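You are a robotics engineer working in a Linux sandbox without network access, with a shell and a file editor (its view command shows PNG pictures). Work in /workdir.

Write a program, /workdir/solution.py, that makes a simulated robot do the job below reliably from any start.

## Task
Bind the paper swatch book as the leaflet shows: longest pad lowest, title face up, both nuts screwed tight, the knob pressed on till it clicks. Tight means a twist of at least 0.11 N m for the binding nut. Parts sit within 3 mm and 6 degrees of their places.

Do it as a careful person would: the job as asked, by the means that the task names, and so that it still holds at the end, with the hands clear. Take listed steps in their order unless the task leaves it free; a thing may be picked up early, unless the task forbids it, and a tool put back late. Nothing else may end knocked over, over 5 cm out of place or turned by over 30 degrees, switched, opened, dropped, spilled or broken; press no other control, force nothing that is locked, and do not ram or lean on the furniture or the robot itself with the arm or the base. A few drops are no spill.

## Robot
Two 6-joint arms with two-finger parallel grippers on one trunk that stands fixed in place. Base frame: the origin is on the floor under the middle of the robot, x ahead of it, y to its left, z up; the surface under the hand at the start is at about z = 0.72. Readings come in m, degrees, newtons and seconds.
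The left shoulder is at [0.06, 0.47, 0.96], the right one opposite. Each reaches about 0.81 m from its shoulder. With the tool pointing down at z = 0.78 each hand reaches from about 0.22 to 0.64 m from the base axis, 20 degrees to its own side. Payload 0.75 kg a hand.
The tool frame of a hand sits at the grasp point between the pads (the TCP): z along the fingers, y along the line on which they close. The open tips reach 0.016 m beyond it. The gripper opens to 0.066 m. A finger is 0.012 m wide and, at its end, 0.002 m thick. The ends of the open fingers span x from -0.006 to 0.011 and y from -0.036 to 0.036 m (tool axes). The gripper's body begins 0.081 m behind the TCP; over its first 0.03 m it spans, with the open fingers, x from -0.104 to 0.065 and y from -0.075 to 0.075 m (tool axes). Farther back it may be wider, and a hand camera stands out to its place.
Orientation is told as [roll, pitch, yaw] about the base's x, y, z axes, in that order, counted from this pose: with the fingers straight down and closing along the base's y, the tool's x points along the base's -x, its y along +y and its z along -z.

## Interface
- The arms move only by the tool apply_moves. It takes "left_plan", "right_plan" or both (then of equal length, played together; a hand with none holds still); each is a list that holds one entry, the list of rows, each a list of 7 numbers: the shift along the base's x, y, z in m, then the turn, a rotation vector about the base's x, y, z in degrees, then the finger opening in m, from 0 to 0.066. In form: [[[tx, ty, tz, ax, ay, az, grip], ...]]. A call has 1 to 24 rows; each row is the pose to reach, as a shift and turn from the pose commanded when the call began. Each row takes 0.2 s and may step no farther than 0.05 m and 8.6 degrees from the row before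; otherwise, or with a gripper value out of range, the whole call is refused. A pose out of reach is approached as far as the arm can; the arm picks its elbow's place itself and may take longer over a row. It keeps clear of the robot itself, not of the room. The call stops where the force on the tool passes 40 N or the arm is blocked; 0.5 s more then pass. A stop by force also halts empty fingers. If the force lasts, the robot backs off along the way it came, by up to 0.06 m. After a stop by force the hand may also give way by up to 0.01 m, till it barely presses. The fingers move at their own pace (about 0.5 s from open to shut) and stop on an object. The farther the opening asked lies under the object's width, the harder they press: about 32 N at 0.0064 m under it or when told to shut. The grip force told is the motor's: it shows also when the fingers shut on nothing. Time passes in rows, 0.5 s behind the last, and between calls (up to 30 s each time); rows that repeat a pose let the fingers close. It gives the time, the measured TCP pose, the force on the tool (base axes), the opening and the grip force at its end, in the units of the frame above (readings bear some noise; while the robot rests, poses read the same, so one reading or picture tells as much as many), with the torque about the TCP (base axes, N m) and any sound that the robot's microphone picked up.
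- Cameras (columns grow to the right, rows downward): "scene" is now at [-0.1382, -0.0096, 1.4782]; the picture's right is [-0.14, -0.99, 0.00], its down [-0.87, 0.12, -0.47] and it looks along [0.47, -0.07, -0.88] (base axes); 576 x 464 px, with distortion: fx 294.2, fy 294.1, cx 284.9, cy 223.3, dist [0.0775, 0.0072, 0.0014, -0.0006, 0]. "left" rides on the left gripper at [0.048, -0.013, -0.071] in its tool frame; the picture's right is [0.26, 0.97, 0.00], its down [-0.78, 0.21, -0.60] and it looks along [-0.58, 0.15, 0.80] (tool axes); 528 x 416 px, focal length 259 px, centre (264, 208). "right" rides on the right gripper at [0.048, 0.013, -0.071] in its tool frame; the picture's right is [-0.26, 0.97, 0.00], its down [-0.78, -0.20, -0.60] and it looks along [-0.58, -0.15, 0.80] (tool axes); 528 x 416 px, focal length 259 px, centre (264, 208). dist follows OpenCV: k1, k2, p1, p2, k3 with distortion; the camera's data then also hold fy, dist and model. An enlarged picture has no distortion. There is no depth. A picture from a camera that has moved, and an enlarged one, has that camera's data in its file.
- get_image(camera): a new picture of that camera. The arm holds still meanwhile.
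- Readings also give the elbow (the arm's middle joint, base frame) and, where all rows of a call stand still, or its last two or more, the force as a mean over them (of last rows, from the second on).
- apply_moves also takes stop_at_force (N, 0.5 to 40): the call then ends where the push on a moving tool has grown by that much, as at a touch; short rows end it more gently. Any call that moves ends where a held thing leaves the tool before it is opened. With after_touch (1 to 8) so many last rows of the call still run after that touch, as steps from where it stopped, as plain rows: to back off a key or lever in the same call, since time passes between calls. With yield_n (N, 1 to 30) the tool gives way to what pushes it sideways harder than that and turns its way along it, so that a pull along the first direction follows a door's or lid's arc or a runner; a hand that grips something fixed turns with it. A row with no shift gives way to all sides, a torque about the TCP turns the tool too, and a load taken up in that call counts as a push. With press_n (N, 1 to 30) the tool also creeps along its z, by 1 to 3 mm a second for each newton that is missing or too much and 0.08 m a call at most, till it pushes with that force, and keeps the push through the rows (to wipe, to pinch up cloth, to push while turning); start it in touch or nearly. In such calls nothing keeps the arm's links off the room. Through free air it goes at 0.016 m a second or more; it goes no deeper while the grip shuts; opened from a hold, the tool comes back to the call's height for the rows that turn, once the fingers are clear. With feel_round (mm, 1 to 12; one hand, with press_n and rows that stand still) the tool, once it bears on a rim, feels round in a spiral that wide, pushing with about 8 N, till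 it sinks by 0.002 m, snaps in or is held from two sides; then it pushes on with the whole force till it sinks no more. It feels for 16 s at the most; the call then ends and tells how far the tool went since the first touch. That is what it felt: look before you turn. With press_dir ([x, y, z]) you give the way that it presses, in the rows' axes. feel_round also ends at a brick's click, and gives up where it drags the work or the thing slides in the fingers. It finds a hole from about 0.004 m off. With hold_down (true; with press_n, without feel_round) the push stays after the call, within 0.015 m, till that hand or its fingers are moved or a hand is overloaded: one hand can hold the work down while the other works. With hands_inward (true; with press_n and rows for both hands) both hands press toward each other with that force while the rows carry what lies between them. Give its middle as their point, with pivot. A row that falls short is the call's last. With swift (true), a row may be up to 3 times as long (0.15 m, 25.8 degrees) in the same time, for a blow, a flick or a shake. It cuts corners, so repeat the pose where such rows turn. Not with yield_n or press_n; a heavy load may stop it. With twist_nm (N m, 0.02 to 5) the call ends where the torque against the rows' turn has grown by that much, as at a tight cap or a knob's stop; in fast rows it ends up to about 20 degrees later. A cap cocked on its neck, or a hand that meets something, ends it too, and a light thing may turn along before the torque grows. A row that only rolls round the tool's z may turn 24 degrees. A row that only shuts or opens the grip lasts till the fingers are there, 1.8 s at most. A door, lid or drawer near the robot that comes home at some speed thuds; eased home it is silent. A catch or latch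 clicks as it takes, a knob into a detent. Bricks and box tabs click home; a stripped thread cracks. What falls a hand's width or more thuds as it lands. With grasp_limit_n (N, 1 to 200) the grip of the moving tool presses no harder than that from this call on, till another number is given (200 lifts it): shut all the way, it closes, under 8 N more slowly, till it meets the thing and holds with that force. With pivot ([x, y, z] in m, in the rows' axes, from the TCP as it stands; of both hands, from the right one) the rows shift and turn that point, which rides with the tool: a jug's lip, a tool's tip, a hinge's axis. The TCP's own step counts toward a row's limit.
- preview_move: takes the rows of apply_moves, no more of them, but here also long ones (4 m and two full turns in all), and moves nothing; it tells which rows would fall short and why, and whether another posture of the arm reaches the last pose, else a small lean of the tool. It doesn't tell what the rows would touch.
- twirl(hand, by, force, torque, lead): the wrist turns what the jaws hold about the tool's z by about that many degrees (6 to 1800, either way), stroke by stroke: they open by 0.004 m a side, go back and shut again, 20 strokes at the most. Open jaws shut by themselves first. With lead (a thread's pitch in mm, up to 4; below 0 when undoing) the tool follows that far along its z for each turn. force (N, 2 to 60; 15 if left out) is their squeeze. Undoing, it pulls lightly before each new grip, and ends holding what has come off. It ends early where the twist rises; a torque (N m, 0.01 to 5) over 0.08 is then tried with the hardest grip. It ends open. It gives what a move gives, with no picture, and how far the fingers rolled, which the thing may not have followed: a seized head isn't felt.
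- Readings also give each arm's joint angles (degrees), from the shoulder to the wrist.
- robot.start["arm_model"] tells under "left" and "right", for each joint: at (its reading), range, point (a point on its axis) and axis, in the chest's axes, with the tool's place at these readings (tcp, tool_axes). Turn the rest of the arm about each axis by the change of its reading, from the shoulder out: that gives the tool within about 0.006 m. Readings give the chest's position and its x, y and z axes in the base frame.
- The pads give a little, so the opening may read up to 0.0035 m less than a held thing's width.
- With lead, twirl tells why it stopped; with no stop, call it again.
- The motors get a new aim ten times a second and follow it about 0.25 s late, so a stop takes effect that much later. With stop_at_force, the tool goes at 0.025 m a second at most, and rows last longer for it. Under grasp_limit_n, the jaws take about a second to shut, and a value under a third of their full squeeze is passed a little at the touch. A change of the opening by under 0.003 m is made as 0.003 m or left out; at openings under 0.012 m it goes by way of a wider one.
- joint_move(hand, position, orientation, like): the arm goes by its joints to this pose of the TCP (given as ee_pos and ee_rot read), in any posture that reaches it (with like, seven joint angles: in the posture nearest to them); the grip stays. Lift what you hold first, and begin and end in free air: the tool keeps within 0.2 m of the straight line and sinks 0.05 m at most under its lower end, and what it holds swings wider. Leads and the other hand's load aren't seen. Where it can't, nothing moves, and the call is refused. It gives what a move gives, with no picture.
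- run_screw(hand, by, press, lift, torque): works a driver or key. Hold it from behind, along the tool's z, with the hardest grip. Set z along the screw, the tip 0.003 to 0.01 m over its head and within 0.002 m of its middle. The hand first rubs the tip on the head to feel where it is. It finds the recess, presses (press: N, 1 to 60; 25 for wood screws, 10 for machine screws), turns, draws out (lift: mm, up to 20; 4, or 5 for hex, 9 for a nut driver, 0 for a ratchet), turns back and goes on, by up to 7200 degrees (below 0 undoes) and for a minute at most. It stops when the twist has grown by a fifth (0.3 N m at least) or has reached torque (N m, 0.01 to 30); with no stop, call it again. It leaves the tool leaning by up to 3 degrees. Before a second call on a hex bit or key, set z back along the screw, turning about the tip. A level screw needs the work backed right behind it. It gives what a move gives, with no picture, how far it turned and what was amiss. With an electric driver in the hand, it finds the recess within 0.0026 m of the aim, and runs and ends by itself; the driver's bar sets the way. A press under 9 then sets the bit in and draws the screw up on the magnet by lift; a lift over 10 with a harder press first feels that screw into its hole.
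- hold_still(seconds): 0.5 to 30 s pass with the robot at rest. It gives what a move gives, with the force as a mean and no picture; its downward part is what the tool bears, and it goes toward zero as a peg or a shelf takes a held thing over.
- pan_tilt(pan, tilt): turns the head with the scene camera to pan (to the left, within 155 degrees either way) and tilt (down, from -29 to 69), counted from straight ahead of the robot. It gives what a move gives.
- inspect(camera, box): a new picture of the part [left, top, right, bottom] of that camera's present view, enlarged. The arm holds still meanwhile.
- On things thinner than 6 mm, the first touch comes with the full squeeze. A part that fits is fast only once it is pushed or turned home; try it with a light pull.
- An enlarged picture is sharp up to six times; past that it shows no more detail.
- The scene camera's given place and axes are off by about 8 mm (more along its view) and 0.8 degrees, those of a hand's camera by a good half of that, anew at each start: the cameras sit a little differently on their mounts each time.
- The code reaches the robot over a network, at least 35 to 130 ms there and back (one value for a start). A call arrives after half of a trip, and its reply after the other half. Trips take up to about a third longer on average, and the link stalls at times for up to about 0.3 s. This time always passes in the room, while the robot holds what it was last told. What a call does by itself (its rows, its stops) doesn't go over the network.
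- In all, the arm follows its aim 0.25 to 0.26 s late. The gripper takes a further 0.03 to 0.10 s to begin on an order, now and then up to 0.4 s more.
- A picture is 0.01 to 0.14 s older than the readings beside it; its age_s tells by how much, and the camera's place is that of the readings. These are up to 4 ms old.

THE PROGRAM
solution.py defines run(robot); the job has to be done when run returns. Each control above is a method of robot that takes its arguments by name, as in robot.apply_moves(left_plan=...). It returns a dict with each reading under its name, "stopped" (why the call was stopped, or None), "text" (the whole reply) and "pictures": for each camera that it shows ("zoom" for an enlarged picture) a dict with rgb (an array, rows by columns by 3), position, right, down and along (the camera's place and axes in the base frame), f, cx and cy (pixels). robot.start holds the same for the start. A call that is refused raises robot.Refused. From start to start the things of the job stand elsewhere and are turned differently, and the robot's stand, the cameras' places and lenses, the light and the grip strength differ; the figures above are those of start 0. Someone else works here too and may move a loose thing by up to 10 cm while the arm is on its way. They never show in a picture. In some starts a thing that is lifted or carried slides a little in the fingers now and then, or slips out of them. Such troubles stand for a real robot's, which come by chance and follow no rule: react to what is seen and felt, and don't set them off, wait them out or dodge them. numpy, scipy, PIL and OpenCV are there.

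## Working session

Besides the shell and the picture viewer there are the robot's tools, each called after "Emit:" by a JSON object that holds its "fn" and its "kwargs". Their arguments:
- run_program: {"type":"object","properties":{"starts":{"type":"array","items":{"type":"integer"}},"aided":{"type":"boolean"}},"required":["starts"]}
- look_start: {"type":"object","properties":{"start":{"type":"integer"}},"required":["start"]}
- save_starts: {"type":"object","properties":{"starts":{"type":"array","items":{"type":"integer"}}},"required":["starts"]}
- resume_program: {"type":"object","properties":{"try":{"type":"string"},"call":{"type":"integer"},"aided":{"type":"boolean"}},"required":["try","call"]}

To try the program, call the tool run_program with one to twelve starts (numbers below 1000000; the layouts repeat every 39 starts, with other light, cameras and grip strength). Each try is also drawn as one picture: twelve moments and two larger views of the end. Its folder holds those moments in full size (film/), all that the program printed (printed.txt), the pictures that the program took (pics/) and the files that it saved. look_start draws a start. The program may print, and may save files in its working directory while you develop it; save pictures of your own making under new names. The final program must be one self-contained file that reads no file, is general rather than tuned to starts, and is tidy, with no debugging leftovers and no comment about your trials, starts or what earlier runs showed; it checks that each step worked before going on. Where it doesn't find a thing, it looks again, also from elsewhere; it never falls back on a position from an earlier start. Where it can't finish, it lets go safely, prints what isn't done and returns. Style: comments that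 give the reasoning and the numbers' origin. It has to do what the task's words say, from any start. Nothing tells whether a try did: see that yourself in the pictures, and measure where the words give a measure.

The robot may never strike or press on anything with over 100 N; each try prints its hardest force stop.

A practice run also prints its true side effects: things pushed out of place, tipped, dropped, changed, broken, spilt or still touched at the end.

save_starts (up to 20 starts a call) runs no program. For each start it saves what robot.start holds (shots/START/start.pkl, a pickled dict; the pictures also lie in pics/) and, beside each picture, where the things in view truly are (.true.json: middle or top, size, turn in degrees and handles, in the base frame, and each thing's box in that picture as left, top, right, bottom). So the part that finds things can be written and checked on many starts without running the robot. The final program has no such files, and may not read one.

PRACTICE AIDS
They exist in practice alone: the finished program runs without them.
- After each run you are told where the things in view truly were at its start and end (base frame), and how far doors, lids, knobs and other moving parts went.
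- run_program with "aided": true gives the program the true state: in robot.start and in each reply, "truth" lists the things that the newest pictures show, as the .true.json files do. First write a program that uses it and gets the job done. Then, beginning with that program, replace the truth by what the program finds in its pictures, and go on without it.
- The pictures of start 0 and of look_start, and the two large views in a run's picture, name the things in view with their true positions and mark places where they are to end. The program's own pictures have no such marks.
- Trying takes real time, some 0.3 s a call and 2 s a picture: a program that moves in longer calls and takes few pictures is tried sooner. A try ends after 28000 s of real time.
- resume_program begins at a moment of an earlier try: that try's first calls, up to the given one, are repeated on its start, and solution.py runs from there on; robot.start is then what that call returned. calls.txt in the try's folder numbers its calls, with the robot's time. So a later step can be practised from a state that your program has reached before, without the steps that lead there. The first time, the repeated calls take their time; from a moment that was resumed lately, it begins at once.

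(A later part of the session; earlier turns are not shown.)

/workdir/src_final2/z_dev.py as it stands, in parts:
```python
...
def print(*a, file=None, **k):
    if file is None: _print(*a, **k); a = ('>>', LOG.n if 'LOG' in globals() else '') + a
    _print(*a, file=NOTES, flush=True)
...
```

View /workdir/v.png

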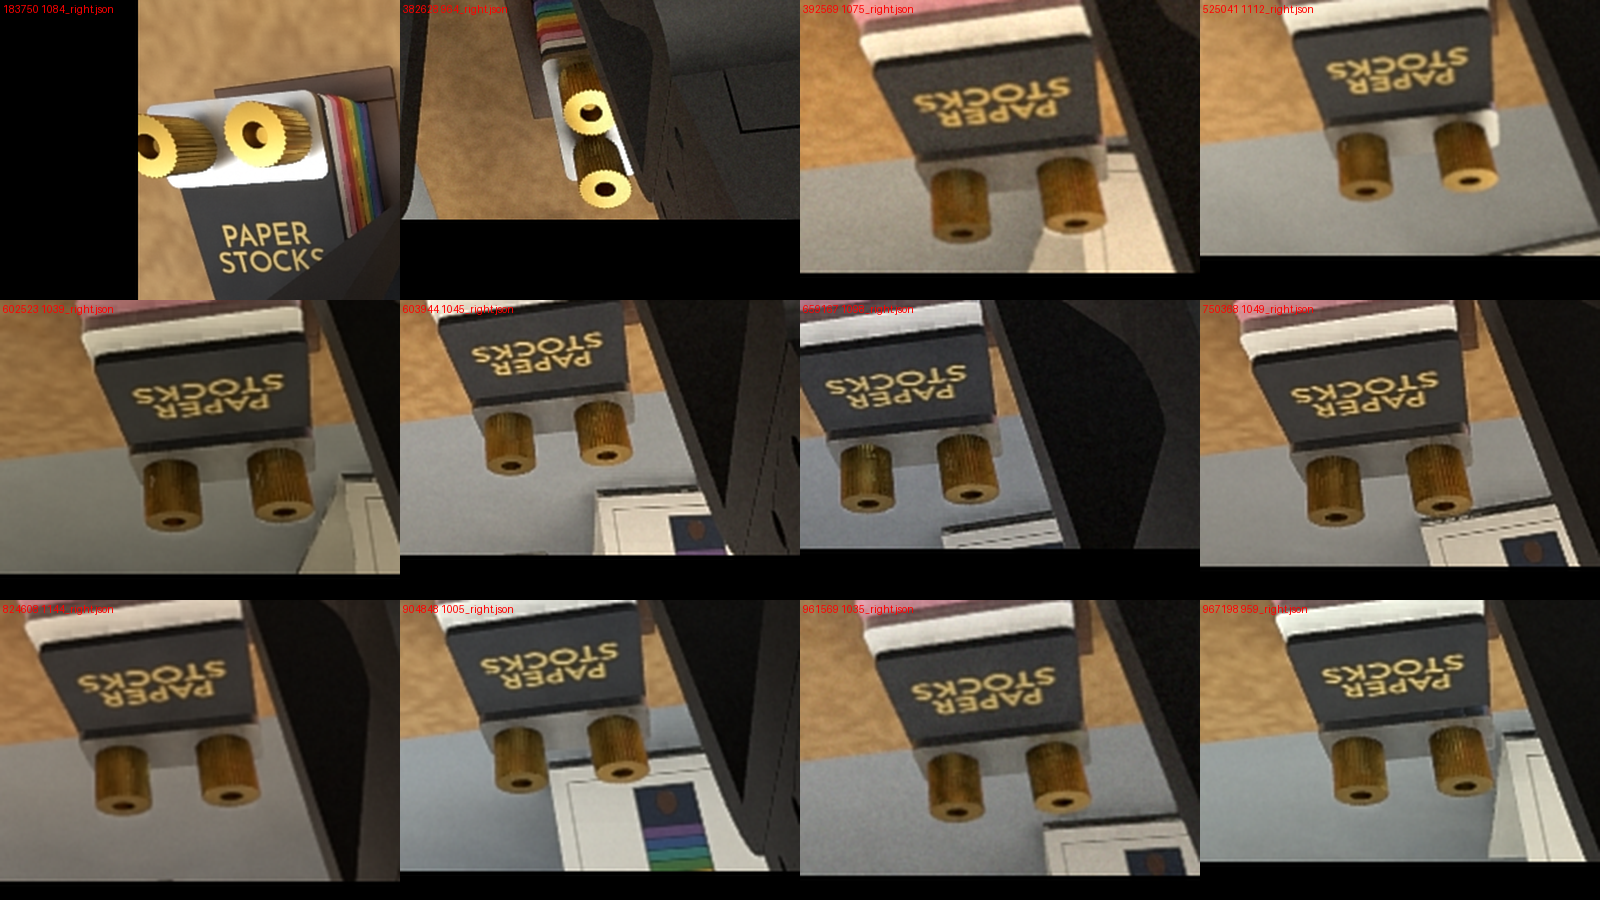

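Emit:
{"fn": "run_program", "kwargs": {"starts": [507835,789855,126900,934388,469410,177909,337601,191821,880045,435489,88610,705677]}}

```text
start 507835: the program ran to its end; ended at 1884 s after 1023 calls; force stops 0; side effects: none; picture: runs/066_start507835/film.png
truly, at the start (base frame, m): swatch pad middle [0.341, 0.147, 0.741], turned -90.0 degrees; swatch pad middle [0.337, -0.209, 0.741], turned -90.0 degrees; swatch pad middle [0.333, -0.385, 0.741], turned -90.0 degrees; swatch pad middle [0.329, 0.235, 0.741], turned -90.0 degrees; swatch pad middle [0.325, 0.059, 0.741], turned -90.0 degrees; swatch pad middle [0.321, -0.297, 0.741], turned -90.0 degrees; swatch pad middle [0.503, 0.235, 0.741], turned -90.0 degrees; swatch pad middle [0.507, 0.059, 0.741], turned -90.0 degrees; swatch pad middle [0.511, -0.297, 0.741], turned -90.0 degrees; front cover middle [0.516, -0.209, 0.74], turned -90.0 degrees; spine strip middle [0.52, 0.147, 0.74], turned -90.0 degrees; binding nut middle [0.5, -0.08, 0.735], turned 69.0 degrees; binding nut middle [0.611, 0.089, 0.726], turned -147.0 degrees; pull knob middle [0.406, -0.467, 0.728], turned 67.0 degrees; posted back cover middle [0.39, -0.075, 0.758], turned -90.0 degrees; swatch kit board middle [0.41, -0.075, 0.729], turned -90.0 degrees
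truly, at the end (base frame, m): swatch pad middle [0.405, -0.074, 0.737], turned -90.0 degrees; swatch pad middle [0.409, -0.074, 0.741], turned -90.0 degrees; swatch pad middle [0.413, -0.074, 0.745], turned -90.0 degrees; swatch pad middle [0.417, -0.074, 0.749], turned -91.0 degrees; swatch pad middle [0.421, -0.074, 0.753], turned -91.0 degrees; swatch pad middle [0.425, -0.074, 0.757], turned -91.0 degrees; swatch pad middle [0.429, -0.074, 0.761], turned -92.0 degrees; swatch pad middle [0.433, -0.074, 0.765], turned -92.0 degrees; swatch pad middle [0.437, -0.074, 0.769], turned -91.0 degrees; front cover middle [0.442, -0.074, 0.772], turned -91.0 degrees; spine strip middle [0.463, -0.075, 0.775], turned -91.0 degrees; binding nut middle [0.464, -0.06, 0.783], turned 57.0 degrees; binding nut middle [0.464, -0.09, 0.783], turned 160.0 degrees; pull knob middle [0.317, -0.075, 0.744], turned 8.0 degrees; posted back cover middle [0.39, -0.075, 0.758], turned -90.0 degrees; swatch kit board middle [0.41, -0.075, 0.729], turned -90.0 degrees
truly, parts that move: embossing roller carrier plate slides from 0 (shut) to 250 (open) mm: 0 at the start, 0 to 0 on the way, 0 at the end
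The first nut is down. Twist: 0.26 N m by the motors, 0.19 N m by the grip.
The second nut is down. Twist: 0.25 N m by the motors, 0.19 N m by the grip.
The swatch book is bound.

start 789855: the program ran to its end; ended at 1661 s after 971 calls; force stops 0; side effects: none; picture: runs/066_start789855/film.png
truly, at the start (base frame, m): swatch pad middle [0.341, 0.097, 0.741], turned -90.0 degrees; swatch pad middle [0.337, -0.259, 0.741], turned -90.0 degrees; swatch pad middle [0.333, -0.435, 0.741], turned -90.0 degrees; swatch pad middle [0.329, 0.185, 0.741], turned -90.0 degrees; swatch pad middle [0.325, 0.009, 0.741], turned -90.0 degrees; swatch pad middle [0.321, -0.347, 0.741], turned -90.0 degrees; swatch pad middle [0.503, 0.185, 0.741], turned -90.0 degrees; swatch pad middle [0.507, 0.009, 0.741], turned -90.0 degrees; swatch pad middle [0.511, -0.347, 0.741], turned -90.0 degrees; front cover middle [0.516, -0.259, 0.74], turned -90.0 degrees; spine strip middle [0.52, 0.097, 0.74], turned -90.0 degrees; binding nut middle [0.428, -0.338, 0.735], turned 128.0 degrees; binding nut middle [0.501, -0.148, 0.735], turned 29.0 degrees; posted back cover middle [0.39, -0.125, 0.758], turned -90.0 degrees; swatch kit board middle [0.41, -0.125, 0.729], turned -90.0 degrees
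truly, at the end (base frame, m): swatch pad middle [0.405, -0.126, 0.737], turned -89.0 degrees; swatch pad middle [0.409, -0.125, 0.741], turned -89.0 degrees; swatch pad middle [0.413, -0.126, 0.745], turned -89.0 degrees; swatch pad middle [0.417, -0.127, 0.749], turned -89.0 degrees; swatch pad middle [0.421, -0.125, 0.753], turned -91.0 degrees; swatch pad middle [0.425, -0.125, 0.757], turned -91.0 degrees; swatch pad middle [0.429, -0.124, 0.761], turned -92.0 degrees; swatch pad middle [0.433, -0.124, 0.765], turned -92.0 degrees; swatch pad middle [0.437, -0.124, 0.769], turned -92.0 degrees; front cover middle [0.442, -0.124, 0.772], turned -92.0 degrees; spine strip middle [0.463, -0.125, 0.775], turned -91.0 degrees; pull knob middle [0.317, -0.124, 0.744], turned 88.0 degrees; posted back cover middle [0.39, -0.125, 0.758], turned -90.0 degrees; swatch kit board middle [0.41, -0.125, 0.729], turned -90.0 degrees
truly, parts that move: embossing roller carrier plate slides from 0 (shut) to 250 (open) mm: 0 at the start, 0 to 0 on the way, 0 at the end
the place for the 86 mm pad is not seen; trying again
The first nut is down. Twist: 0.25 N m by the motors, 0.19 N m by the grip.
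The second nut is down. Twist: 0.19 N m by the motors, 0.19 N m by the grip.
The swatch book is bound.

start 126900: the program ran to its end; ended at 1780 s after 1038 calls; force stops 0; side effects: none; picture: runs/066_start126900/film.png
truly, at the start (base frame, m): swatch pad middle [0.391, 0.197, 0.741], turned -90.0 degrees; swatch pad middle [0.387, -0.159, 0.741], turned -90.0 degrees; swatch pad middle [0.383, -0.335, 0.741], turned -90.0 degrees; swatch pad middle [0.379, 0.285, 0.741], turned -90.0 degrees; swatch pad middle [0.375, 0.109, 0.741], turned -90.0 degrees; swatch pad middle [0.371, -0.247, 0.741], turned -90.0 degrees; swatch pad middle [0.553, 0.285, 0.741], turned -90.0 degrees; swatch pad middle [0.557, 0.109, 0.741], turned -90.0 degrees; swatch pad middle [0.561, -0.247, 0.741], turned -90.0 degrees; front cover middle [0.566, -0.159, 0.74], turned -90.0 degrees; spine strip middle [0.57, 0.197, 0.74], turned -90.0 degrees; binding nut middle [0.502, -0.196, 0.735], turned -10.0 degrees; pull knob middle [0.628, -0.325, 0.728], turned -8.0 degrees; posted back cover middle [0.44, -0.025, 0.758], turned -90.0 degrees; swatch kit board middle [0.46, -0.025, 0.729], turned -90.0 degrees
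truly, at the end (base frame, m): swatch pad middle [0.457, -0.025, 0.737], turned -90.0 degrees; swatch pad middle [0.461, -0.025, 0.741], turned -90.0 degrees; swatch pad middle [0.465, -0.024, 0.745], turned -90.0 degrees; swatch pad middle [0.469, -0.025, 0.749], turned -90.0 degrees; swatch pad middle [0.473, -0.025, 0.753], turned -90.0 degrees; swatch pad middle [0.477, -0.025, 0.757], turned -90.0 degrees; swatch pad middle [0.481, -0.024, 0.761], turned -90.0 degrees; swatch pad middle [0.484, -0.024, 0.765], turned -90.0 degrees; swatch pad middle [0.488, -0.024, 0.769], turned -90.0 degrees; front cover middle [0.493, -0.024, 0.772], turned -91.0 degrees; spine strip middle [0.515, -0.025, 0.775], turned -91.0 degrees; binding nut middle [0.515, -0.04, 0.783], turned -168.0 degrees; binding nut middle [0.515, -0.01, 0.783], turned -178.0 degrees; pull knob middle [0.368, -0.025, 0.744], turned -16.0 degrees
The first nut is down. Twist: 0.15 N m by the motors, 0.13 N m by the grip.
the second nut is not where it was seen; trying again
The second nut is down. Twist: 0.14 N m by the motors, 0.13 N m by the grip.
The swatch book is bound.

start 934388: the program ran to its end; ended at 1867 s after 1069 calls; force stops 0; side effects: none; picture: runs/066_start934388/film.png
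truly, at the start (base frame, m): swatch pad middle [0.391, 0.197, 0.741], turned -90.0 degrees; swatch pad middle [0.387, -0.159, 0.741], turned -90.0 degrees; swatch pad middle [0.383, -0.335, 0.741], turned -90.0 degrees; swatch pad middle [0.379, 0.285, 0.741], turned -90.0 degrees; swatch pad middle [0.375, 0.109, 0.741], turned -90.0 degrees; swatch pad middle [0.371, -0.247, 0.741], turned -90.0 degrees; swatch pad middle [0.553, 0.285, 0.741], turned -90.0 degrees; swatch pad middle [0.557, 0.109, 0.741], turned -90.0 degrees; swatch pad middle [0.561, -0.247, 0.741], turned -90.0 degrees; front cover middle [0.566, -0.159, 0.74], turned -90.0 degrees; spine strip middle [0.57, 0.197, 0.74], turned -90.0 degrees; binding nut middle [0.645, 0.239, 0.726], turned 155.0 degrees; binding nut middle [0.597, -0.308, 0.735], turned -18.0 degrees; pull knob middle [0.592, -0.417, 0.728], turned -164.0 degrees; posted back cover middle [0.44, -0.025, 0.758], turned -90.0 degrees; swatch kit board middle [0.46, -0.025, 0.729], turned -90.0 degrees
truly, at the end (base frame, m): swatch pad middle [0.456, -0.024, 0.737], turned -90.0 degrees; swatch pad middle [0.46, -0.026, 0.741], turned -90.0 degrees; swatch pad middle [0.464, -0.026, 0.745], turned -89.0 degrees; swatch pad middle [0.469, -0.024, 0.749], turned -91.0 degrees; swatch pad middle [0.473, -0.024, 0.753], turned -91.0 degrees; swatch pad middle [0.477, -0.023, 0.757], turned -91.0 degrees; swatch pad middle [0.481, -0.024, 0.761], turned -91.0 degrees; swatch pad middle [0.485, -0.024, 0.765], turned -90.0 degrees; swatch pad middle [0.488, -0.024, 0.769], turned -91.0 degrees; front cover middle [0.493, -0.024, 0.772], turned -91.0 degrees; spine strip middle [0.515, -0.024, 0.775], turned -90.0 degrees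; binding nut middle [0.515, -0.01, 0.783], turned 129.0 degrees; pull knob middle [0.368, -0.025, 0.744], turned -112.0 degrees
The first nut is down. Twist: 0.18 N m by the motors, 0.17 N m by the grip.
The second nut is down. Twist: 0.18 N m by the motors, 0.17 N m by the grip.
The swatch book is bound.

start 469410: the program ran to its end; ended at 1680 s after 996 calls; force stops 0; side effects: none; picture: runs/066_start469410/film.png
truly, at the start (base frame, m): swatch pad middle [0.341, 0.097, 0.741], turned -90.0 degrees; swatch pad middle [0.337, -0.259, 0.741], turned -90.0 degrees; swatch pad middle [0.333, -0.435, 0.741], turned -90.0 degrees; swatch pad middle [0.329, 0.185, 0.741], turned -90.0 degrees; swatch pad middle [0.325, 0.009, 0.741], turned -90.0 degrees; swatch pad middle [0.321, -0.347, 0.741], turned -90.0 degrees; swatch pad middle [0.503, 0.185, 0.741], turned -90.0 degrees; swatch pad middle [0.507, 0.009, 0.741], turned -90.0 degrees; swatch pad middle [0.511, -0.347, 0.741], turned -90.0 degrees; front cover middle [0.516, -0.259, 0.74], turned -90.0 degrees; spine strip middle [0.52, 0.097, 0.74], turned -90.0 degrees; binding nut middle [0.587, 0.009, 0.726], turned -114.0 degrees; binding nut middle [0.58, -0.196, 0.726], turned -124.0 degrees; pull knob middle [0.426, -0.457, 0.737], turned 123.0 degrees; posted back cover middle [0.39, -0.125, 0.758], turned -90.0 degrees; swatch kit board middle [0.41, -0.125, 0.729], turned -90.0 degrees
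truly, at the end (base frame, m): swatch pad middle [0.404, -0.125, 0.737], turned -91.0 degrees; swatch pad middle [0.408, -0.124, 0.741], turned -91.0 degrees; swatch pad middle [0.412, -0.124, 0.745], turned -91.0 degrees; swatch pad middle [0.416, -0.126, 0.749], turned -90.0 degrees; swatch pad middle [0.42, -0.125, 0.753], turned -90.0 degrees; swatch pad middle [0.424, -0.125, 0.757], turned -90.0 degrees; swatch pad middle [0.428, -0.124, 0.761], turned -91.0 degrees; swatch pad middle [0.432, -0.124, 0.765], turned -91.0 degrees; swatch pad middle [0.436, -0.124, 0.769], turned -91.0 degrees; front cover middle [0.441, -0.124, 0.772], turned -91.0 degrees; spine strip middle [0.463, -0.125, 0.775], turned -91.0 degrees; binding nut middle [0.463, -0.14, 0.783], turned 165.0 degrees; binding nut middle [0.463, -0.11, 0.783], turned -177.0 degrees; pull knob middle [0.316, -0.125, 0.744], turned 128.0 degrees; posted back cover middle [0.389, -0.125, 0.758], turned -90.0 degrees; swatch kit board middle [0.41, -0.125, 0.729], turned -90.0 degrees
truly, parts that move: embossing roller carrier plate slides from 0 (shut) to 250 (open) mm: 0 at the start, 0 to 0 on the way, 0 at the end
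The first nut is down. Twist: 0.26 N m by the motors, 0.19 N m by the grip.
The second nut is down. Twist: 0.23 N m by the motors, 0.19 N m by the grip.
The swatch book is bound.

start 177909: the program ran to its end; ended at 1742 s after 996 calls; force stops 0; side effects: none; picture: runs/066_start177909/film.png
truly, at the start (base frame, m): swatch pad middle [0.391, 0.097, 0.741], turned -90.0 degrees; swatch pad middle [0.387, -0.259, 0.741], turned -90.0 degrees; swatch pad middle [0.383, -0.435, 0.741], turned -90.0 degrees; swatch pad middle [0.379, 0.185, 0.741], turned -90.0 degrees; swatch pad middle [0.375, 0.009, 0.741], turned -90.0 degrees; swatch pad middle [0.371, -0.347, 0.741], turned -90.0 degrees; swatch pad middle [0.553, 0.185, 0.741], turned -90.0 degrees; swatch pad middle [0.557, 0.009, 0.741], turned -90.0 degrees; swatch pad middle [0.561, -0.347, 0.741], turned -90.0 degrees; front cover middle [0.566, -0.259, 0.74], turned -90.0 degrees; spine strip middle [0.57, 0.097, 0.74], turned -90.0 degrees; binding nut middle [0.471, -0.332, 0.735], turned 13.0 degrees; binding nut middle [0.626, -0.257, 0.726], turned -164.0 degrees; posted back cover middle [0.44, -0.125, 0.758], turned -90.0 degrees; swatch kit board middle [0.46, -0.125, 0.729], turned -90.0 degrees
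truly, at the end (base frame, m): swatch pad middle [0.454, -0.125, 0.737], turned -90.0 degrees; swatch pad middle [0.458, -0.126, 0.741], turned -90.0 degrees; swatch pad middle [0.462, -0.126, 0.745], turned -90.0 degrees; swatch pad middle [0.466, -0.124, 0.749], turned -91.0 degrees; swatch pad middle [0.47, -0.124, 0.753], turned -91.0 degrees; swatch pad middle [0.474, -0.124, 0.757], turned -91.0 degrees; swatch pad middle [0.478, -0.124, 0.761], turned -92.0 degrees; swatch pad middle [0.482, -0.124, 0.765], turned -92.0 degrees; swatch pad middle [0.486, -0.125, 0.769], turned -91.0 degrees; front cover middle [0.491, -0.125, 0.772], turned -91.0 degrees; spine strip middle [0.513, -0.125, 0.775], turned -90.0 degrees; binding nut middle [0.513, -0.141, 0.783], turned 152.0 degrees; binding nut middle [0.513, -0.111, 0.783], turned 180.0 degrees; pull knob middle [0.366, -0.126, 0.744], turned 62.0 degrees; posted back cover middle [0.439, -0.126, 0.758], turned -90.0 degrees; swatch kit board middle [0.46, -0.125, 0.729], turned -90.0 degrees
truly, parts that move: embossing roller carrier plate slides from 0 (shut) to 250 (open) mm: 0 at the start, 0 to 0 on the way, 0 at the end
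The first nut is down. Twist: 0.21 N m by the motors, 0.16 N m by the grip.
The second nut is down. Twist: 0.19 N m by the motors, 0.17 N m by the grip.
The swatch book is bound.

start 337601: the program ran to its end; ended at 1780 s after 1011 calls; force stops 0; side effects: none; picture: runs/066_start337601/film.png
truly, at the start (base frame, m): swatch pad middle [0.341, 0.147, 0.741], turned -90.0 degrees; swatch pad middle [0.337, -0.209, 0.741], turned -90.0 degrees; swatch pad middle [0.333, -0.385, 0.741], turned -90.0 degrees; swatch pad middle [0.329, 0.235, 0.741], turned -90.0 degrees; swatch pad middle [0.325, 0.059, 0.741], turned -90.0 degrees; swatch pad middle [0.321, -0.297, 0.741], turned -90.0 degrees; swatch pad middle [0.503, 0.235, 0.741], turned -90.0 degrees; swatch pad middle [0.507, 0.059, 0.741], turned -90.0 degrees; swatch pad middle [0.511, -0.297, 0.741], turned -90.0 degrees; front cover middle [0.516, -0.209, 0.74], turned -90.0 degrees; spine strip middle [0.52, 0.147, 0.74], turned -90.0 degrees; binding nut middle [0.612, -0.105, 0.726], turned 168.0 degrees; binding nut middle [0.605, 0.066, 0.726], turned -74.0 degrees; pull knob middle [0.61, -0.164, 0.728], turned 113.0 degrees; posted back cover middle [0.39, -0.075, 0.758], turned -90.0 degrees; swatch kit board middle [0.41, -0.075, 0.729], turned -90.0 degrees
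truly, at the end (base frame, m): swatch pad middle [0.406, -0.075, 0.737], turned -90.0 degrees; swatch pad middle [0.41, -0.075, 0.741], turned -90.0 degrees; swatch pad middle [0.414, -0.075, 0.745], turned -90.0 degrees; swatch pad middle [0.418, -0.075, 0.749], turned -90.0 degrees; swatch pad middle [0.422, -0.075, 0.753], turned -90.0 degrees; swatch pad middle [0.426, -0.075, 0.757], turned -90.0 degrees; swatch pad middle [0.43, -0.075, 0.761], turned -90.0 degrees; swatch pad middle [0.434, -0.075, 0.765], turned -91.0 degrees; swatch pad middle [0.438, -0.074, 0.769], turned -91.0 degrees; front cover middle [0.443, -0.075, 0.772], turned -91.0 degrees; spine strip middle [0.464, -0.075, 0.775], turned -91.0 degrees; binding nut middle [0.465, -0.06, 0.783], turned -105.0 degrees; pull knob middle [0.318, -0.075, 0.744], turned 22.0 degrees; posted back cover middle [0.391, -0.075, 0.758], turned -90.0 degrees; swatch kit board middle [0.41, -0.075, 0.729], turned -90.0 degrees
truly, parts that move: embossing roller carrier plate slides from 0 (shut) to 250 (open) mm: 0 at the start, 0 to 0 on the way, 0 at the end
the 78 mm pad is no longer between the fingers; trying again
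the front cover is no longer between the fingers; trying again
The first nut is down. Twist: 0.21 N m by the motors, 0.19 N m by the grip.
the second nut is not where it was seen; trying again
the second nut is not where it was seen; trying again
The second nut is down. Twist: 0.21 N m by the motors, 0.19 N m by the grip.
The swatch book is bound.

start 191821: the program ran to its end; ended at 1650 s after 951 calls; force stops 0; side effects: none; picture: runs/066_start191821/film.png
truly, at the start (base frame, m): swatch pad middle [0.341, 0.147, 0.741], turned -90.0 degrees; swatch pad middle [0.337, -0.209, 0.741], turned -90.0 degrees; swatch pad middle [0.333, -0.385, 0.741], turned -90.0 degrees; swatch pad middle [0.329, 0.235, 0.741], turned -90.0 degrees; swatch pad middle [0.325, 0.059, 0.741], turned -90.0 degrees; swatch pad middle [0.321, -0.297, 0.741], turned -90.0 degrees; swatch pad middle [0.503, 0.235, 0.741], turned -90.0 degrees; swatch pad middle [0.507, 0.059, 0.741], turned -90.0 degrees; swatch pad middle [0.511, -0.297, 0.741], turned -90.0 degrees; front cover middle [0.516, -0.209, 0.74], turned -90.0 degrees; spine strip middle [0.52, 0.147, 0.74], turned -90.0 degrees; binding nut middle [0.451, -0.22, 0.735], turned -21.0 degrees; binding nut middle [0.42, -0.144, 0.735], turned 145.0 degrees; pull knob middle [0.462, -0.15, 0.737], turned 65.0 degrees; posted back cover middle [0.39, -0.075, 0.758], turned -90.0 degrees; swatch kit board middle [0.41, -0.075, 0.729], turned -90.0 degrees
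truly, at the end (base frame, m): swatch pad middle [0.405, -0.075, 0.737], turned -90.0 degrees; swatch pad middle [0.409, -0.074, 0.741], turned -90.0 degrees; swatch pad middle [0.413, -0.074, 0.745], turned -90.0 degrees; swatch pad middle [0.417, -0.074, 0.749], turned -90.0 degrees; swatch pad middle [0.421, -0.075, 0.753], turned -90.0 degrees; swatch pad middle [0.425, -0.075, 0.757], turned -90.0 degrees; swatch pad middle [0.429, -0.074, 0.761], turned -90.0 degrees; swatch pad middle [0.433, -0.074, 0.765], turned -90.0 degrees; swatch pad middle [0.437, -0.074, 0.769], turned -91.0 degrees; front cover middle [0.442, -0.074, 0.772], turned -91.0 degrees; spine strip middle [0.463, -0.074, 0.775], turned -91.0 degrees; binding nut middle [0.464, -0.06, 0.783], turned 136.0 degrees; binding nut middle [0.464, -0.09, 0.783], turned 105.0 degrees; pull knob middle [0.317, -0.075, 0.744], turned -98.0 degrees; posted back cover middle [0.39, -0.075, 0.758], turned -90.0 degrees; swatch kit board middle [0.41, -0.075, 0.729], turned -90.0 degrees
truly, parts that move: embossing roller carrier plate slides from 0 (shut) to 250 (open) mm: 0 at the start, 0 to 0 on the way, 0 at the end
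The first nut is down. Twist: 0.24 N m by the motors, 0.19 N m by the grip.
The second nut is down. Twist: 0.25 N m by the motors, 0.19 N m by the grip.
The swatch book is bound.

start 880045: the program ran to its end; ended at 1732 s after 966 calls; force stops 0; side effects: none; picture: runs/066_start880045/film.png
truly, at the start (base frame, m): swatch pad middle [0.341, 0.047, 0.741], turned -90.0 degrees; swatch pad middle [0.337, -0.309, 0.741], turned -90.0 degrees; swatch pad middle [0.333, -0.485, 0.741], turned -90.0 degrees; swatch pad middle [0.329, 0.135, 0.741], turned -90.0 degrees; swatch pad middle [0.325, -0.041, 0.741], turned -90.0 degrees; swatch pad middle [0.321, -0.397, 0.741], turned -90.0 degrees; swatch pad middle [0.503, 0.135, 0.741], turned -90.0 degrees; swatch pad middle [0.507, -0.041, 0.741], turned -90.0 degrees; swatch pad middle [0.511, -0.397, 0.741], turned -90.0 degrees; front cover middle [0.516, -0.309, 0.74], turned -90.0 degrees; spine strip middle [0.52, 0.047, 0.74], turned -90.0 degrees; binding nut middle [0.614, -0.121, 0.726], turned -66.0 degrees; posted back cover middle [0.39, -0.175, 0.758], turned -90.0 degrees; swatch kit board middle [0.41, -0.175, 0.729], turned -90.0 degrees
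truly, at the end (base frame, m): swatch pad middle [0.406, -0.175, 0.737], turned -91.0 degrees; swatch pad middle [0.41, -0.174, 0.741], turned -91.0 degrees; swatch pad middle [0.414, -0.175, 0.745], turned -91.0 degrees; swatch pad middle [0.418, -0.174, 0.749], turned -91.0 degrees; swatch pad middle [0.422, -0.175, 0.753], turned -91.0 degrees; swatch pad middle [0.426, -0.175, 0.757], turned -91.0 degrees; swatch pad middle [0.43, -0.175, 0.761], turned -91.0 degrees; swatch pad middle [0.434, -0.174, 0.765], turned -91.0 degrees; swatch pad middle [0.438, -0.174, 0.769], turned -91.0 degrees; front cover middle [0.443, -0.174, 0.772], turned -92.0 degrees; spine strip middle [0.464, -0.175, 0.775], turned -91.0 degrees; binding nut middle [0.465, -0.19, 0.783], turned -162.0 degrees; binding nut middle [0.465, -0.16, 0.783], turned 173.0 degrees; pull knob middle [0.318, -0.174, 0.744], turned -82.0 degrees; posted back cover middle [0.391, -0.175, 0.758], turned -90.0 degrees; swatch kit board middle [0.41, -0.175, 0.729], turned -90.0 degrees
truly, parts that move: embossing roller carrier plate slides from 0 (shut) to 250 (open) mm: 0 at the start, 0 to 0 on the way, 0 at the end
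The first nut is down. Twist: 0.19 N m by the motors, 0.14 N m by the grip.
the second nut is not where it was seen; trying again
The second nut is down. Twist: 0.23 N m by the motors, 0.14 N m by the grip.
The swatch book is bound.

start 435489: the program ran to its end; ended at 1775 s after 998 calls; force stops 0; side effects: none; picture: runs/066_start435489/film.png
truly, at the start (base frame, m): swatch pad middle [0.341, 0.147, 0.741], turned -90.0 degrees; swatch pad middle [0.337, -0.209, 0.741], turned -90.0 degrees; swatch pad middle [0.333, -0.385, 0.741], turned -90.0 degrees; swatch pad middle [0.329, 0.235, 0.741], turned -90.0 degrees; swatch pad middle [0.325, 0.059, 0.741], turned -90.0 degrees; swatch pad middle [0.321, -0.297, 0.741], turned -90.0 degrees; swatch pad middle [0.503, 0.235, 0.741], turned -90.0 degrees; swatch pad middle [0.507, 0.059, 0.741], turned -90.0 degrees; swatch pad middle [0.511, -0.297, 0.741], turned -90.0 degrees; front cover middle [0.516, -0.209, 0.74], turned -90.0 degrees; spine strip middle [0.52, 0.147, 0.74], turned -90.0 degrees; binding nut middle [0.505, -0.137, 0.735], turned -152.0 degrees; binding nut middle [0.408, 0.051, 0.735], turned 171.0 degrees; pull knob middle [0.602, -0.081, 0.728], turned -166.0 degrees; posted back cover middle [0.39, -0.075, 0.758], turned -90.0 degrees; swatch kit board middle [0.41, -0.075, 0.729], turned -90.0 degrees
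truly, at the end (base frame, m): swatch pad middle [0.405, -0.075, 0.737], turned -90.0 degrees; swatch pad middle [0.409, -0.075, 0.741], turned -90.0 degrees; swatch pad middle [0.413, -0.076, 0.745], turned -90.0 degrees; swatch pad middle [0.417, -0.075, 0.749], turned -90.0 degrees; swatch pad middle [0.421, -0.075, 0.753], turned -90.0 degrees; swatch pad middle [0.425, -0.075, 0.757], turned -91.0 degrees; swatch pad middle [0.429, -0.075, 0.761], turned -91.0 degrees; swatch pad middle [0.432, -0.076, 0.765], turned -90.0 degrees; swatch pad middle [0.437, -0.075, 0.769], turned -90.0 degrees; front cover middle [0.441, -0.075, 0.772], turned -91.0 degrees; spine strip middle [0.463, -0.075, 0.775], turned -90.0 degrees; binding nut middle [0.464, -0.09, 0.783], turned -159.0 degrees; binding nut middle [0.464, -0.06, 0.783], turned 146.0 degrees; pull knob middle [0.317, -0.075, 0.744], turned 93.0 degrees; posted back cover middle [0.39, -0.075, 0.758], turned -90.0 degrees; swatch kit board middle [0.41, -0.075, 0.729], turned -90.0 degrees
truly, parts that move: embossing roller carrier plate slides from 0 (shut) to 250 (open) mm: 0 at the start, 0 to 0 on the way, 0 at the end
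the first nut is not where it was seen; trying again
The first nut is down. Twist: 0.17 N m by the motors, 0.16 N m by the grip.
The second nut is down. Twist: 0.18 N m by the motors, 0.16 N m by the grip.
The swatch book is bound.

start 88610: the program ran to its end; ended at 1665 s after 985 calls; force stops 0; side effects: none; picture: runs/066_start88610/film.png
truly, at the start (base frame, m): swatch pad middle [0.341, 0.147, 0.741], turned -90.0 degrees; swatch pad middle [0.337, -0.209, 0.741], turned -90.0 degrees; swatch pad middle [0.333, -0.385, 0.741], turned -90.0 degrees; swatch pad middle [0.329, 0.235, 0.741], turned -90.0 degrees; swatch pad middle [0.325, 0.059, 0.741], turned -90.0 degrees; swatch pad middle [0.321, -0.297, 0.741], turned -90.0 degrees; swatch pad middle [0.503, 0.235, 0.741], turned -90.0 degrees; swatch pad middle [0.507, 0.059, 0.741], turned -90.0 degrees; swatch pad middle [0.511, -0.297, 0.741], turned -90.0 degrees; front cover middle [0.516, -0.209, 0.74], turned -90.0 degrees; spine strip middle [0.52, 0.147, 0.74], turned -90.0 degrees; binding nut middle [0.579, 0.124, 0.726], turned 89.0 degrees; posted back cover middle [0.39, -0.075, 0.758], turned -90.0 degrees; swatch kit board middle [0.41, -0.075, 0.729], turned -90.0 degrees
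truly, at the end (base frame, m): swatch pad middle [0.405, -0.076, 0.737], turned -90.0 degrees; swatch pad middle [0.409, -0.076, 0.741], turned -90.0 degrees; swatch pad middle [0.412, -0.076, 0.745], turned -90.0 degrees; swatch pad middle [0.417, -0.075, 0.749], turned -91.0 degrees; swatch pad middle [0.42, -0.076, 0.753], turned -90.0 degrees; swatch pad middle [0.424, -0.075, 0.757], turned -90.0 degrees; swatch pad middle [0.428, -0.076, 0.761], turned -90.0 degrees; binding nut middle [0.464, -0.06, 0.783], turned 42.0 degrees; pull knob middle [0.317, -0.075, 0.744], turned 88.0 degrees; posted back cover middle [0.39, -0.075, 0.758], turned -90.0 degrees; swatch kit board middle [0.41, -0.075, 0.729], turned -90.0 degrees
truly, parts that move: embossing roller carrier plate slides from 0 (shut) to 250 (open) mm: 0 at the start, 0 to 0 on the way, 0 at the end
The first nut is down. Twist: 0.22 N m by the motors, 0.19 N m by the grip.
The second nut is down. Twist: 0.21 N m by the motors, 0.19 N m by the grip.
The swatch book is bound.

start 705677: the program ran to its end; ended at 1471 s after 891 calls; force stops 0; side effects: none; picture: runs/066_start705677/film.png
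truly, at the start (base frame, m): swatch pad middle [0.341, 0.047, 0.741], turned -90.0 degrees; swatch pad middle [0.337, -0.309, 0.741], turned -90.0 degrees; swatch pad middle [0.333, -0.485, 0.741], turned -90.0 degrees; swatch pad middle [0.329, 0.135, 0.741], turned -90.0 degrees; swatch pad middle [0.325, -0.041, 0.741], turned -90.0 degrees; swatch pad middle [0.321, -0.397, 0.741], turned -90.0 degrees; swatch pad middle [0.503, 0.135, 0.741], turned -90.0 degrees; swatch pad middle [0.507, -0.041, 0.741], turned -90.0 degrees; swatch pad middle [0.511, -0.397, 0.741], turned -90.0 degrees; front cover middle [0.516, -0.309, 0.74], turned -90.0 degrees; spine strip middle [0.52, 0.047, 0.74], turned -90.0 degrees; binding nut middle [0.483, 0.026, 0.735], turned 30.0 degrees; binding nut middle [0.584, -0.072, 0.726], turned -131.0 degrees; pull knob middle [0.483, -0.525, 0.737], turned 120.0 degrees; posted back cover middle [0.39, -0.175, 0.758], turned -90.0 degrees; swatch kit board middle [0.41, -0.175, 0.729], turned -90.0 degrees
truly, at the end (base frame, m): swatch pad middle [0.405, -0.175, 0.737], turned -90.0 degrees; swatch pad middle [0.409, -0.176, 0.741], turned -90.0 degrees; swatch pad middle [0.412, -0.174, 0.745], turned -91.0 degrees; swatch pad middle [0.416, -0.176, 0.749], turned -90.0 degrees; swatch pad middle [0.421, -0.175, 0.753], turned -90.0 degrees; swatch pad middle [0.424, -0.175, 0.757], turned -90.0 degrees; swatch pad middle [0.428, -0.175, 0.761], turned -90.0 degrees; swatch pad middle [0.433, -0.175, 0.765], turned -90.0 degrees; swatch pad middle [0.436, -0.174, 0.769], turned -91.0 degrees; front cover middle [0.442, -0.175, 0.772], turned -91.0 degrees; spine strip middle [0.463, -0.175, 0.775], turned -91.0 degrees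; binding nut middle [0.464, -0.19, 0.783], turned -103.0 degrees; binding nut middle [0.464, -0.16, 0.783], turned 146.0 degrees; pull knob middle [0.317, -0.175, 0.744], turned 123.0 degrees; posted back cover middle [0.39, -0.175, 0.758], turned -90.0 degrees; swatch kit board middle [0.41, -0.175, 0.729], turned -90.0 degrees
truly, parts that move: embossing roller carrier plate slides from 0 (shut) to 250 (open) mm: 0 at the start, 0 to 0 on the way, 0 at the end
The first nut is down. Twist: 0.24 N m by the motors, 0.19 N m by the grip.
The second nut is down. Twist: 0.26 N m by the motors, 0.19 N m by the grip.
The swatch book is bound.
```

```bash
cd /workdir && cmp solution.py dev/final2.py && echo same && python3 dev/ends.py 066 && ls -la v.png
```

```text
same
-rw-r--r-- 1 agent agent 1167711 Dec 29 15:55 v.png
```

View /workdir/v.png

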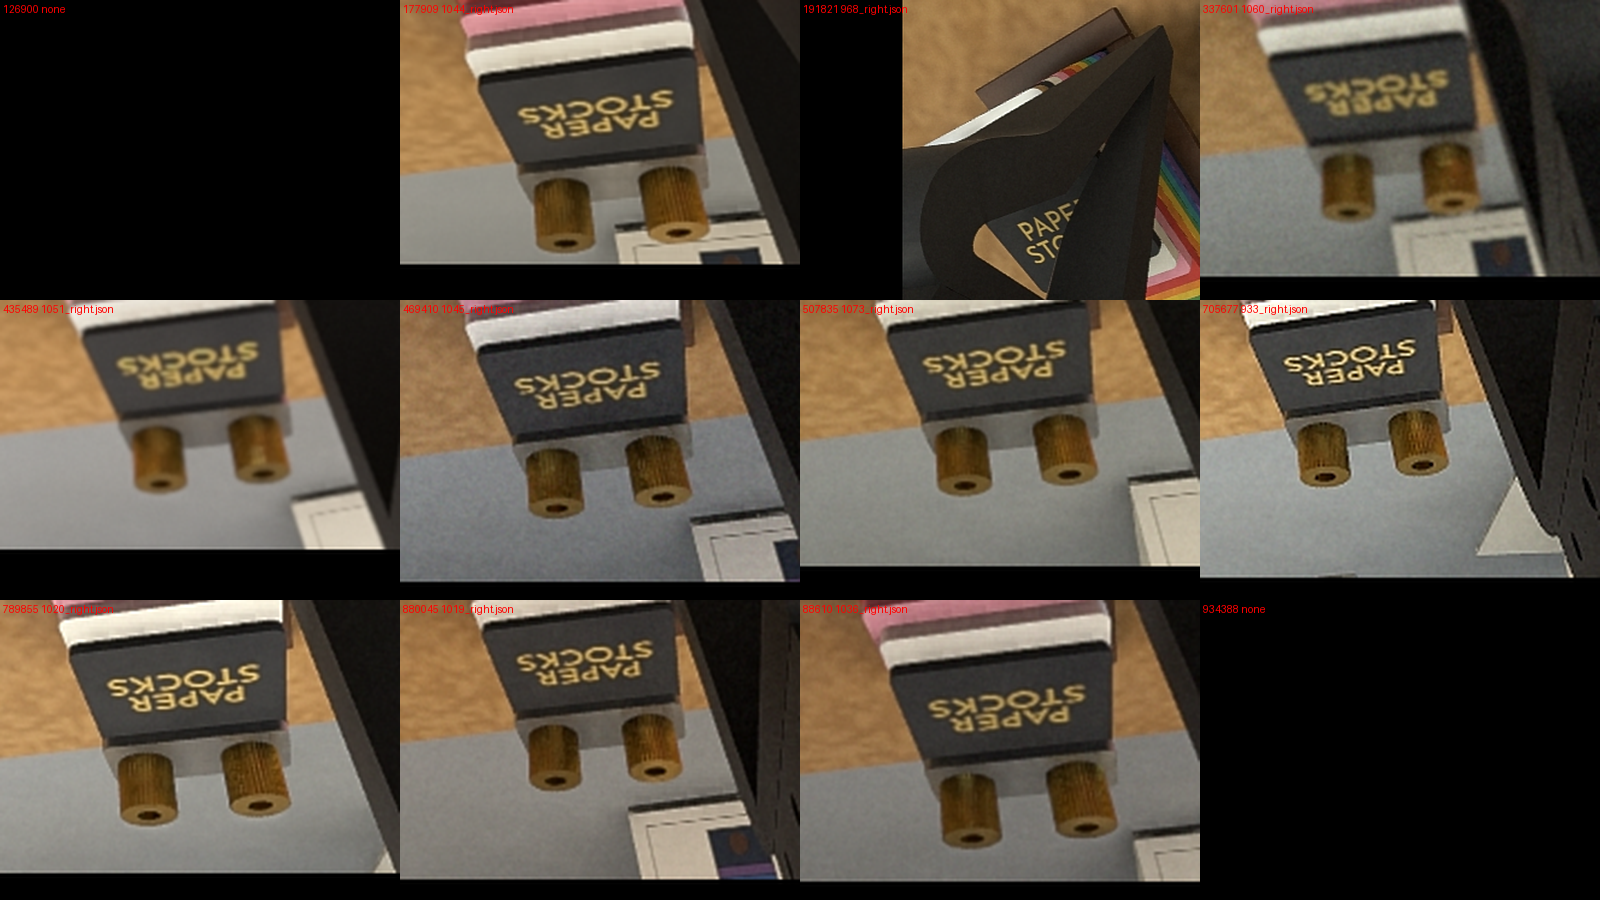

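```bash
cd /workdir && cat dev/ends.py; ls; ls -d */*066* */066* 2>/dev/null | head -30
```

```text
import sys,glob,json,os,numpy as np,re
from PIL import Image, ImageDraw
ds=sorted(glob.glob('/workdir/runs/%s_*'%sys.argv[1])); W=Image.new('RGB',(4*400,3*300))
for i,d in enumerate(ds):
    fs=sorted([f for f in glob.glob(d+'/pics/*.json') if 'scene' not in f and 'true' not in f],key=lambda f:int(os.path.basename(f).split('_')[0]))
    ns=[int(os.path.basename(f).split('_')[0]) for f in fs]
    k=max(j for j in range(1,len(ns)) if ns[j]-ns[j-1]>90)      # first picture after the last long run of strokes
    c=json.load(open(fs[k-1])); js=[json.load(open(f)) for f in fs[k-3:k]]
    # the second nut: where the three last zooms' centres meet
    A=np.zeros((3,3)); b=np.zeros(3)
    for j in js:
        w,h=Image.open(fs[k-1][:-5]+'.png').size
        r=np.array(j['along'])+np.array(j['right'])*(w/2-j['cx'])/j['f']+np.array(j['down'])*(h/2-j['cy'])/j['f']; r/=np.linalg.norm(r)
        M=np.eye(3)-np.outer(r,r); A+=M; b+=M@np.array(j['position'])
    P=np.linalg.solve(A,b); P[1]+=.015; P[2]=.778; best=None
    for f in fs[k:]:
        j=json.load(open(f)); v=P-np.array(j['position']); z=v@j['along']
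        if z<.03: continue
        u=np.array([j['cx']+j['f']*(v@j['right'])/z,j['cy']+j['f']*(v@j['down'])/z]); w,h=Image.open(f[:-5]+'.png').size; s=j['f']/z
        m=min(u[0],w-u[0],u[1],h-u[1])/s
        if m>0 and (best is None or min(m,.025)*s>best[0]): best=(min(m,.025)*s,f,u,s)
    if best:
        _,f,u,s=best; im=Image.open(f[:-5]+'.png').convert('RGB').crop([int(x) for x in (u[0]-.06*s,u[1]-.045*s,u[0]+.06*s,u[1]+.045*s)]).resize((400,300),Image.LANCZOS)
    else: im=Image.new('RGB',(400,300)); f='none'
    ImageDraw.Draw(im).text((3,3),d.split('start')[1]+' '+os.path.basename(f),fill='red'); W.paste(im,(i%4*400,i//4*300))
W.save('/workdir/v.png')
__pycache__
build.sh
dev
m1.png
mont.py
pics
runs
shots
solution.py
src
src_final1
src_final2
start0
truthtab.py
tt.txt
v.png
v1.png
v2.png
runs/066_start126900
runs/066_start126900
runs/066_start177909
runs/066_start177909
runs/066_start191821
runs/066_start191821
runs/066_start337601
runs/066_start337601
runs/066_start435489
runs/066_start435489
runs/066_start469410
runs/066_start469410
runs/066_start507835
runs/066_start507835
runs/066_start705677
runs/066_start705677
runs/066_start789855
runs/066_start789855
runs/066_start880045
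runs/066_start880045
runs/066_start88610
runs/066_start88610
runs/066_start934388
runs/066_start934388
```

```bash
cd /workdir && for s in 126900 191821 934388; do echo == $s; ls runs/066_start$s runs/066_start$s/film; ls runs/066_start$s/pics | grep png | sort -n | tail -14 | tr '\n' ' '; echo; tail -12 runs/066_start$s/printed.txt; done
```

```text
== 126900
runs/066_start126900:
calls.txt
film
film.png
pics
printed.txt
solution.py

runs/066_start126900/film:
00_0s.png
01_72s.png
02_109s.png
03_171s.png
04_271s.png
05_429s.png
06_586s.png
07_845s.png
08_1046s.png
09_1288s.png
10_1507s.png
11_1780s.png
819_right.png 830_right.png 832_right.png 837_zoom.png 845_zoom.png 857_zoom.png 860_zoom.png 862_zoom.png 1052_right.png 1054_right.png 1056_right.png 1060_zoom.png 1071_zoom.png 1087_right.png 
The first nut is down. Twist: 0.15 N m by the motors, 0.13 N m by the grip.
the second nut is not where it was seen; trying again
The second nut is down. Twist: 0.14 N m by the motors, 0.13 N m by the grip.
The swatch book is bound.
== 191821
runs/066_start191821:
calls.txt
film
film.png
pics
printed.txt
solution.py

runs/066_start191821/film:
00_0s.png
01_70s.png
02_107s.png
03_172s.png
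04_246s.png
05_388s.png
06_554s.png
07_813s.png
08_955s.png
09_1179s.png
10_1382s.png
11_1650s.png
759_right.png 763_right.png 765_right.png 769_zoom.png 780_zoom.png 790_zoom.png 793_zoom.png 795_zoom.png 966_right.png 968_right.png 971_right.png 976_zoom.png 988_zoom.png 1001_right.png 
The first nut is down. Twist: 0.24 N m by the motors, 0.19 N m by the grip.
The second nut is down. Twist: 0.25 N m by the motors, 0.19 N m by the grip.
The swatch book is bound.
== 934388
runs/066_start934388:
calls.txt
film
film.png
pics
printed.txt
solution.py

runs/066_start934388/film:
00_0s.png
01_73s.png
02_112s.png
03_181s.png
04_291s.png
05_457s.png
06_625s.png
07_891s.png
08_1098s.png
09_1350s.png
10_1580s.png
11_1867s.png
855_right.png 857_right.png 859_right.png 865_zoom.png 873_zoom.png 887_zoom.png 890_zoom.png 892_zoom.png 1082_right.png 1086_right.png 1089_right.png 1093_zoom.png 1103_zoom.png 1120_right.png 
The first nut is down. Twist: 0.18 N m by the motors, 0.17 N m by the grip.
The second nut is down. Twist: 0.18 N m by the motors, 0.17 N m by the grip.
The swatch book is bound.
```

```bash
cd /workdir && python3 - <<'E'
from PIL import Image, ImageDraw
import glob
W=Image.new('RGB',(1600,3*400))
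for i,s in enumerate([126900,191821,934388]):
    d='runs/066_start%d'%s
    im=Image.open(d+'/film.png').convert('RGB'); print(im.size)
    f=sorted(glob.glob(d+'/film/*.png'))[-1]
    print(Image.open(f).size)
E
```

```text
(1280, 1000)
(640, 400)
(1280, 1000)
(640, 400)
(1280, 1000)
(640, 400)
```

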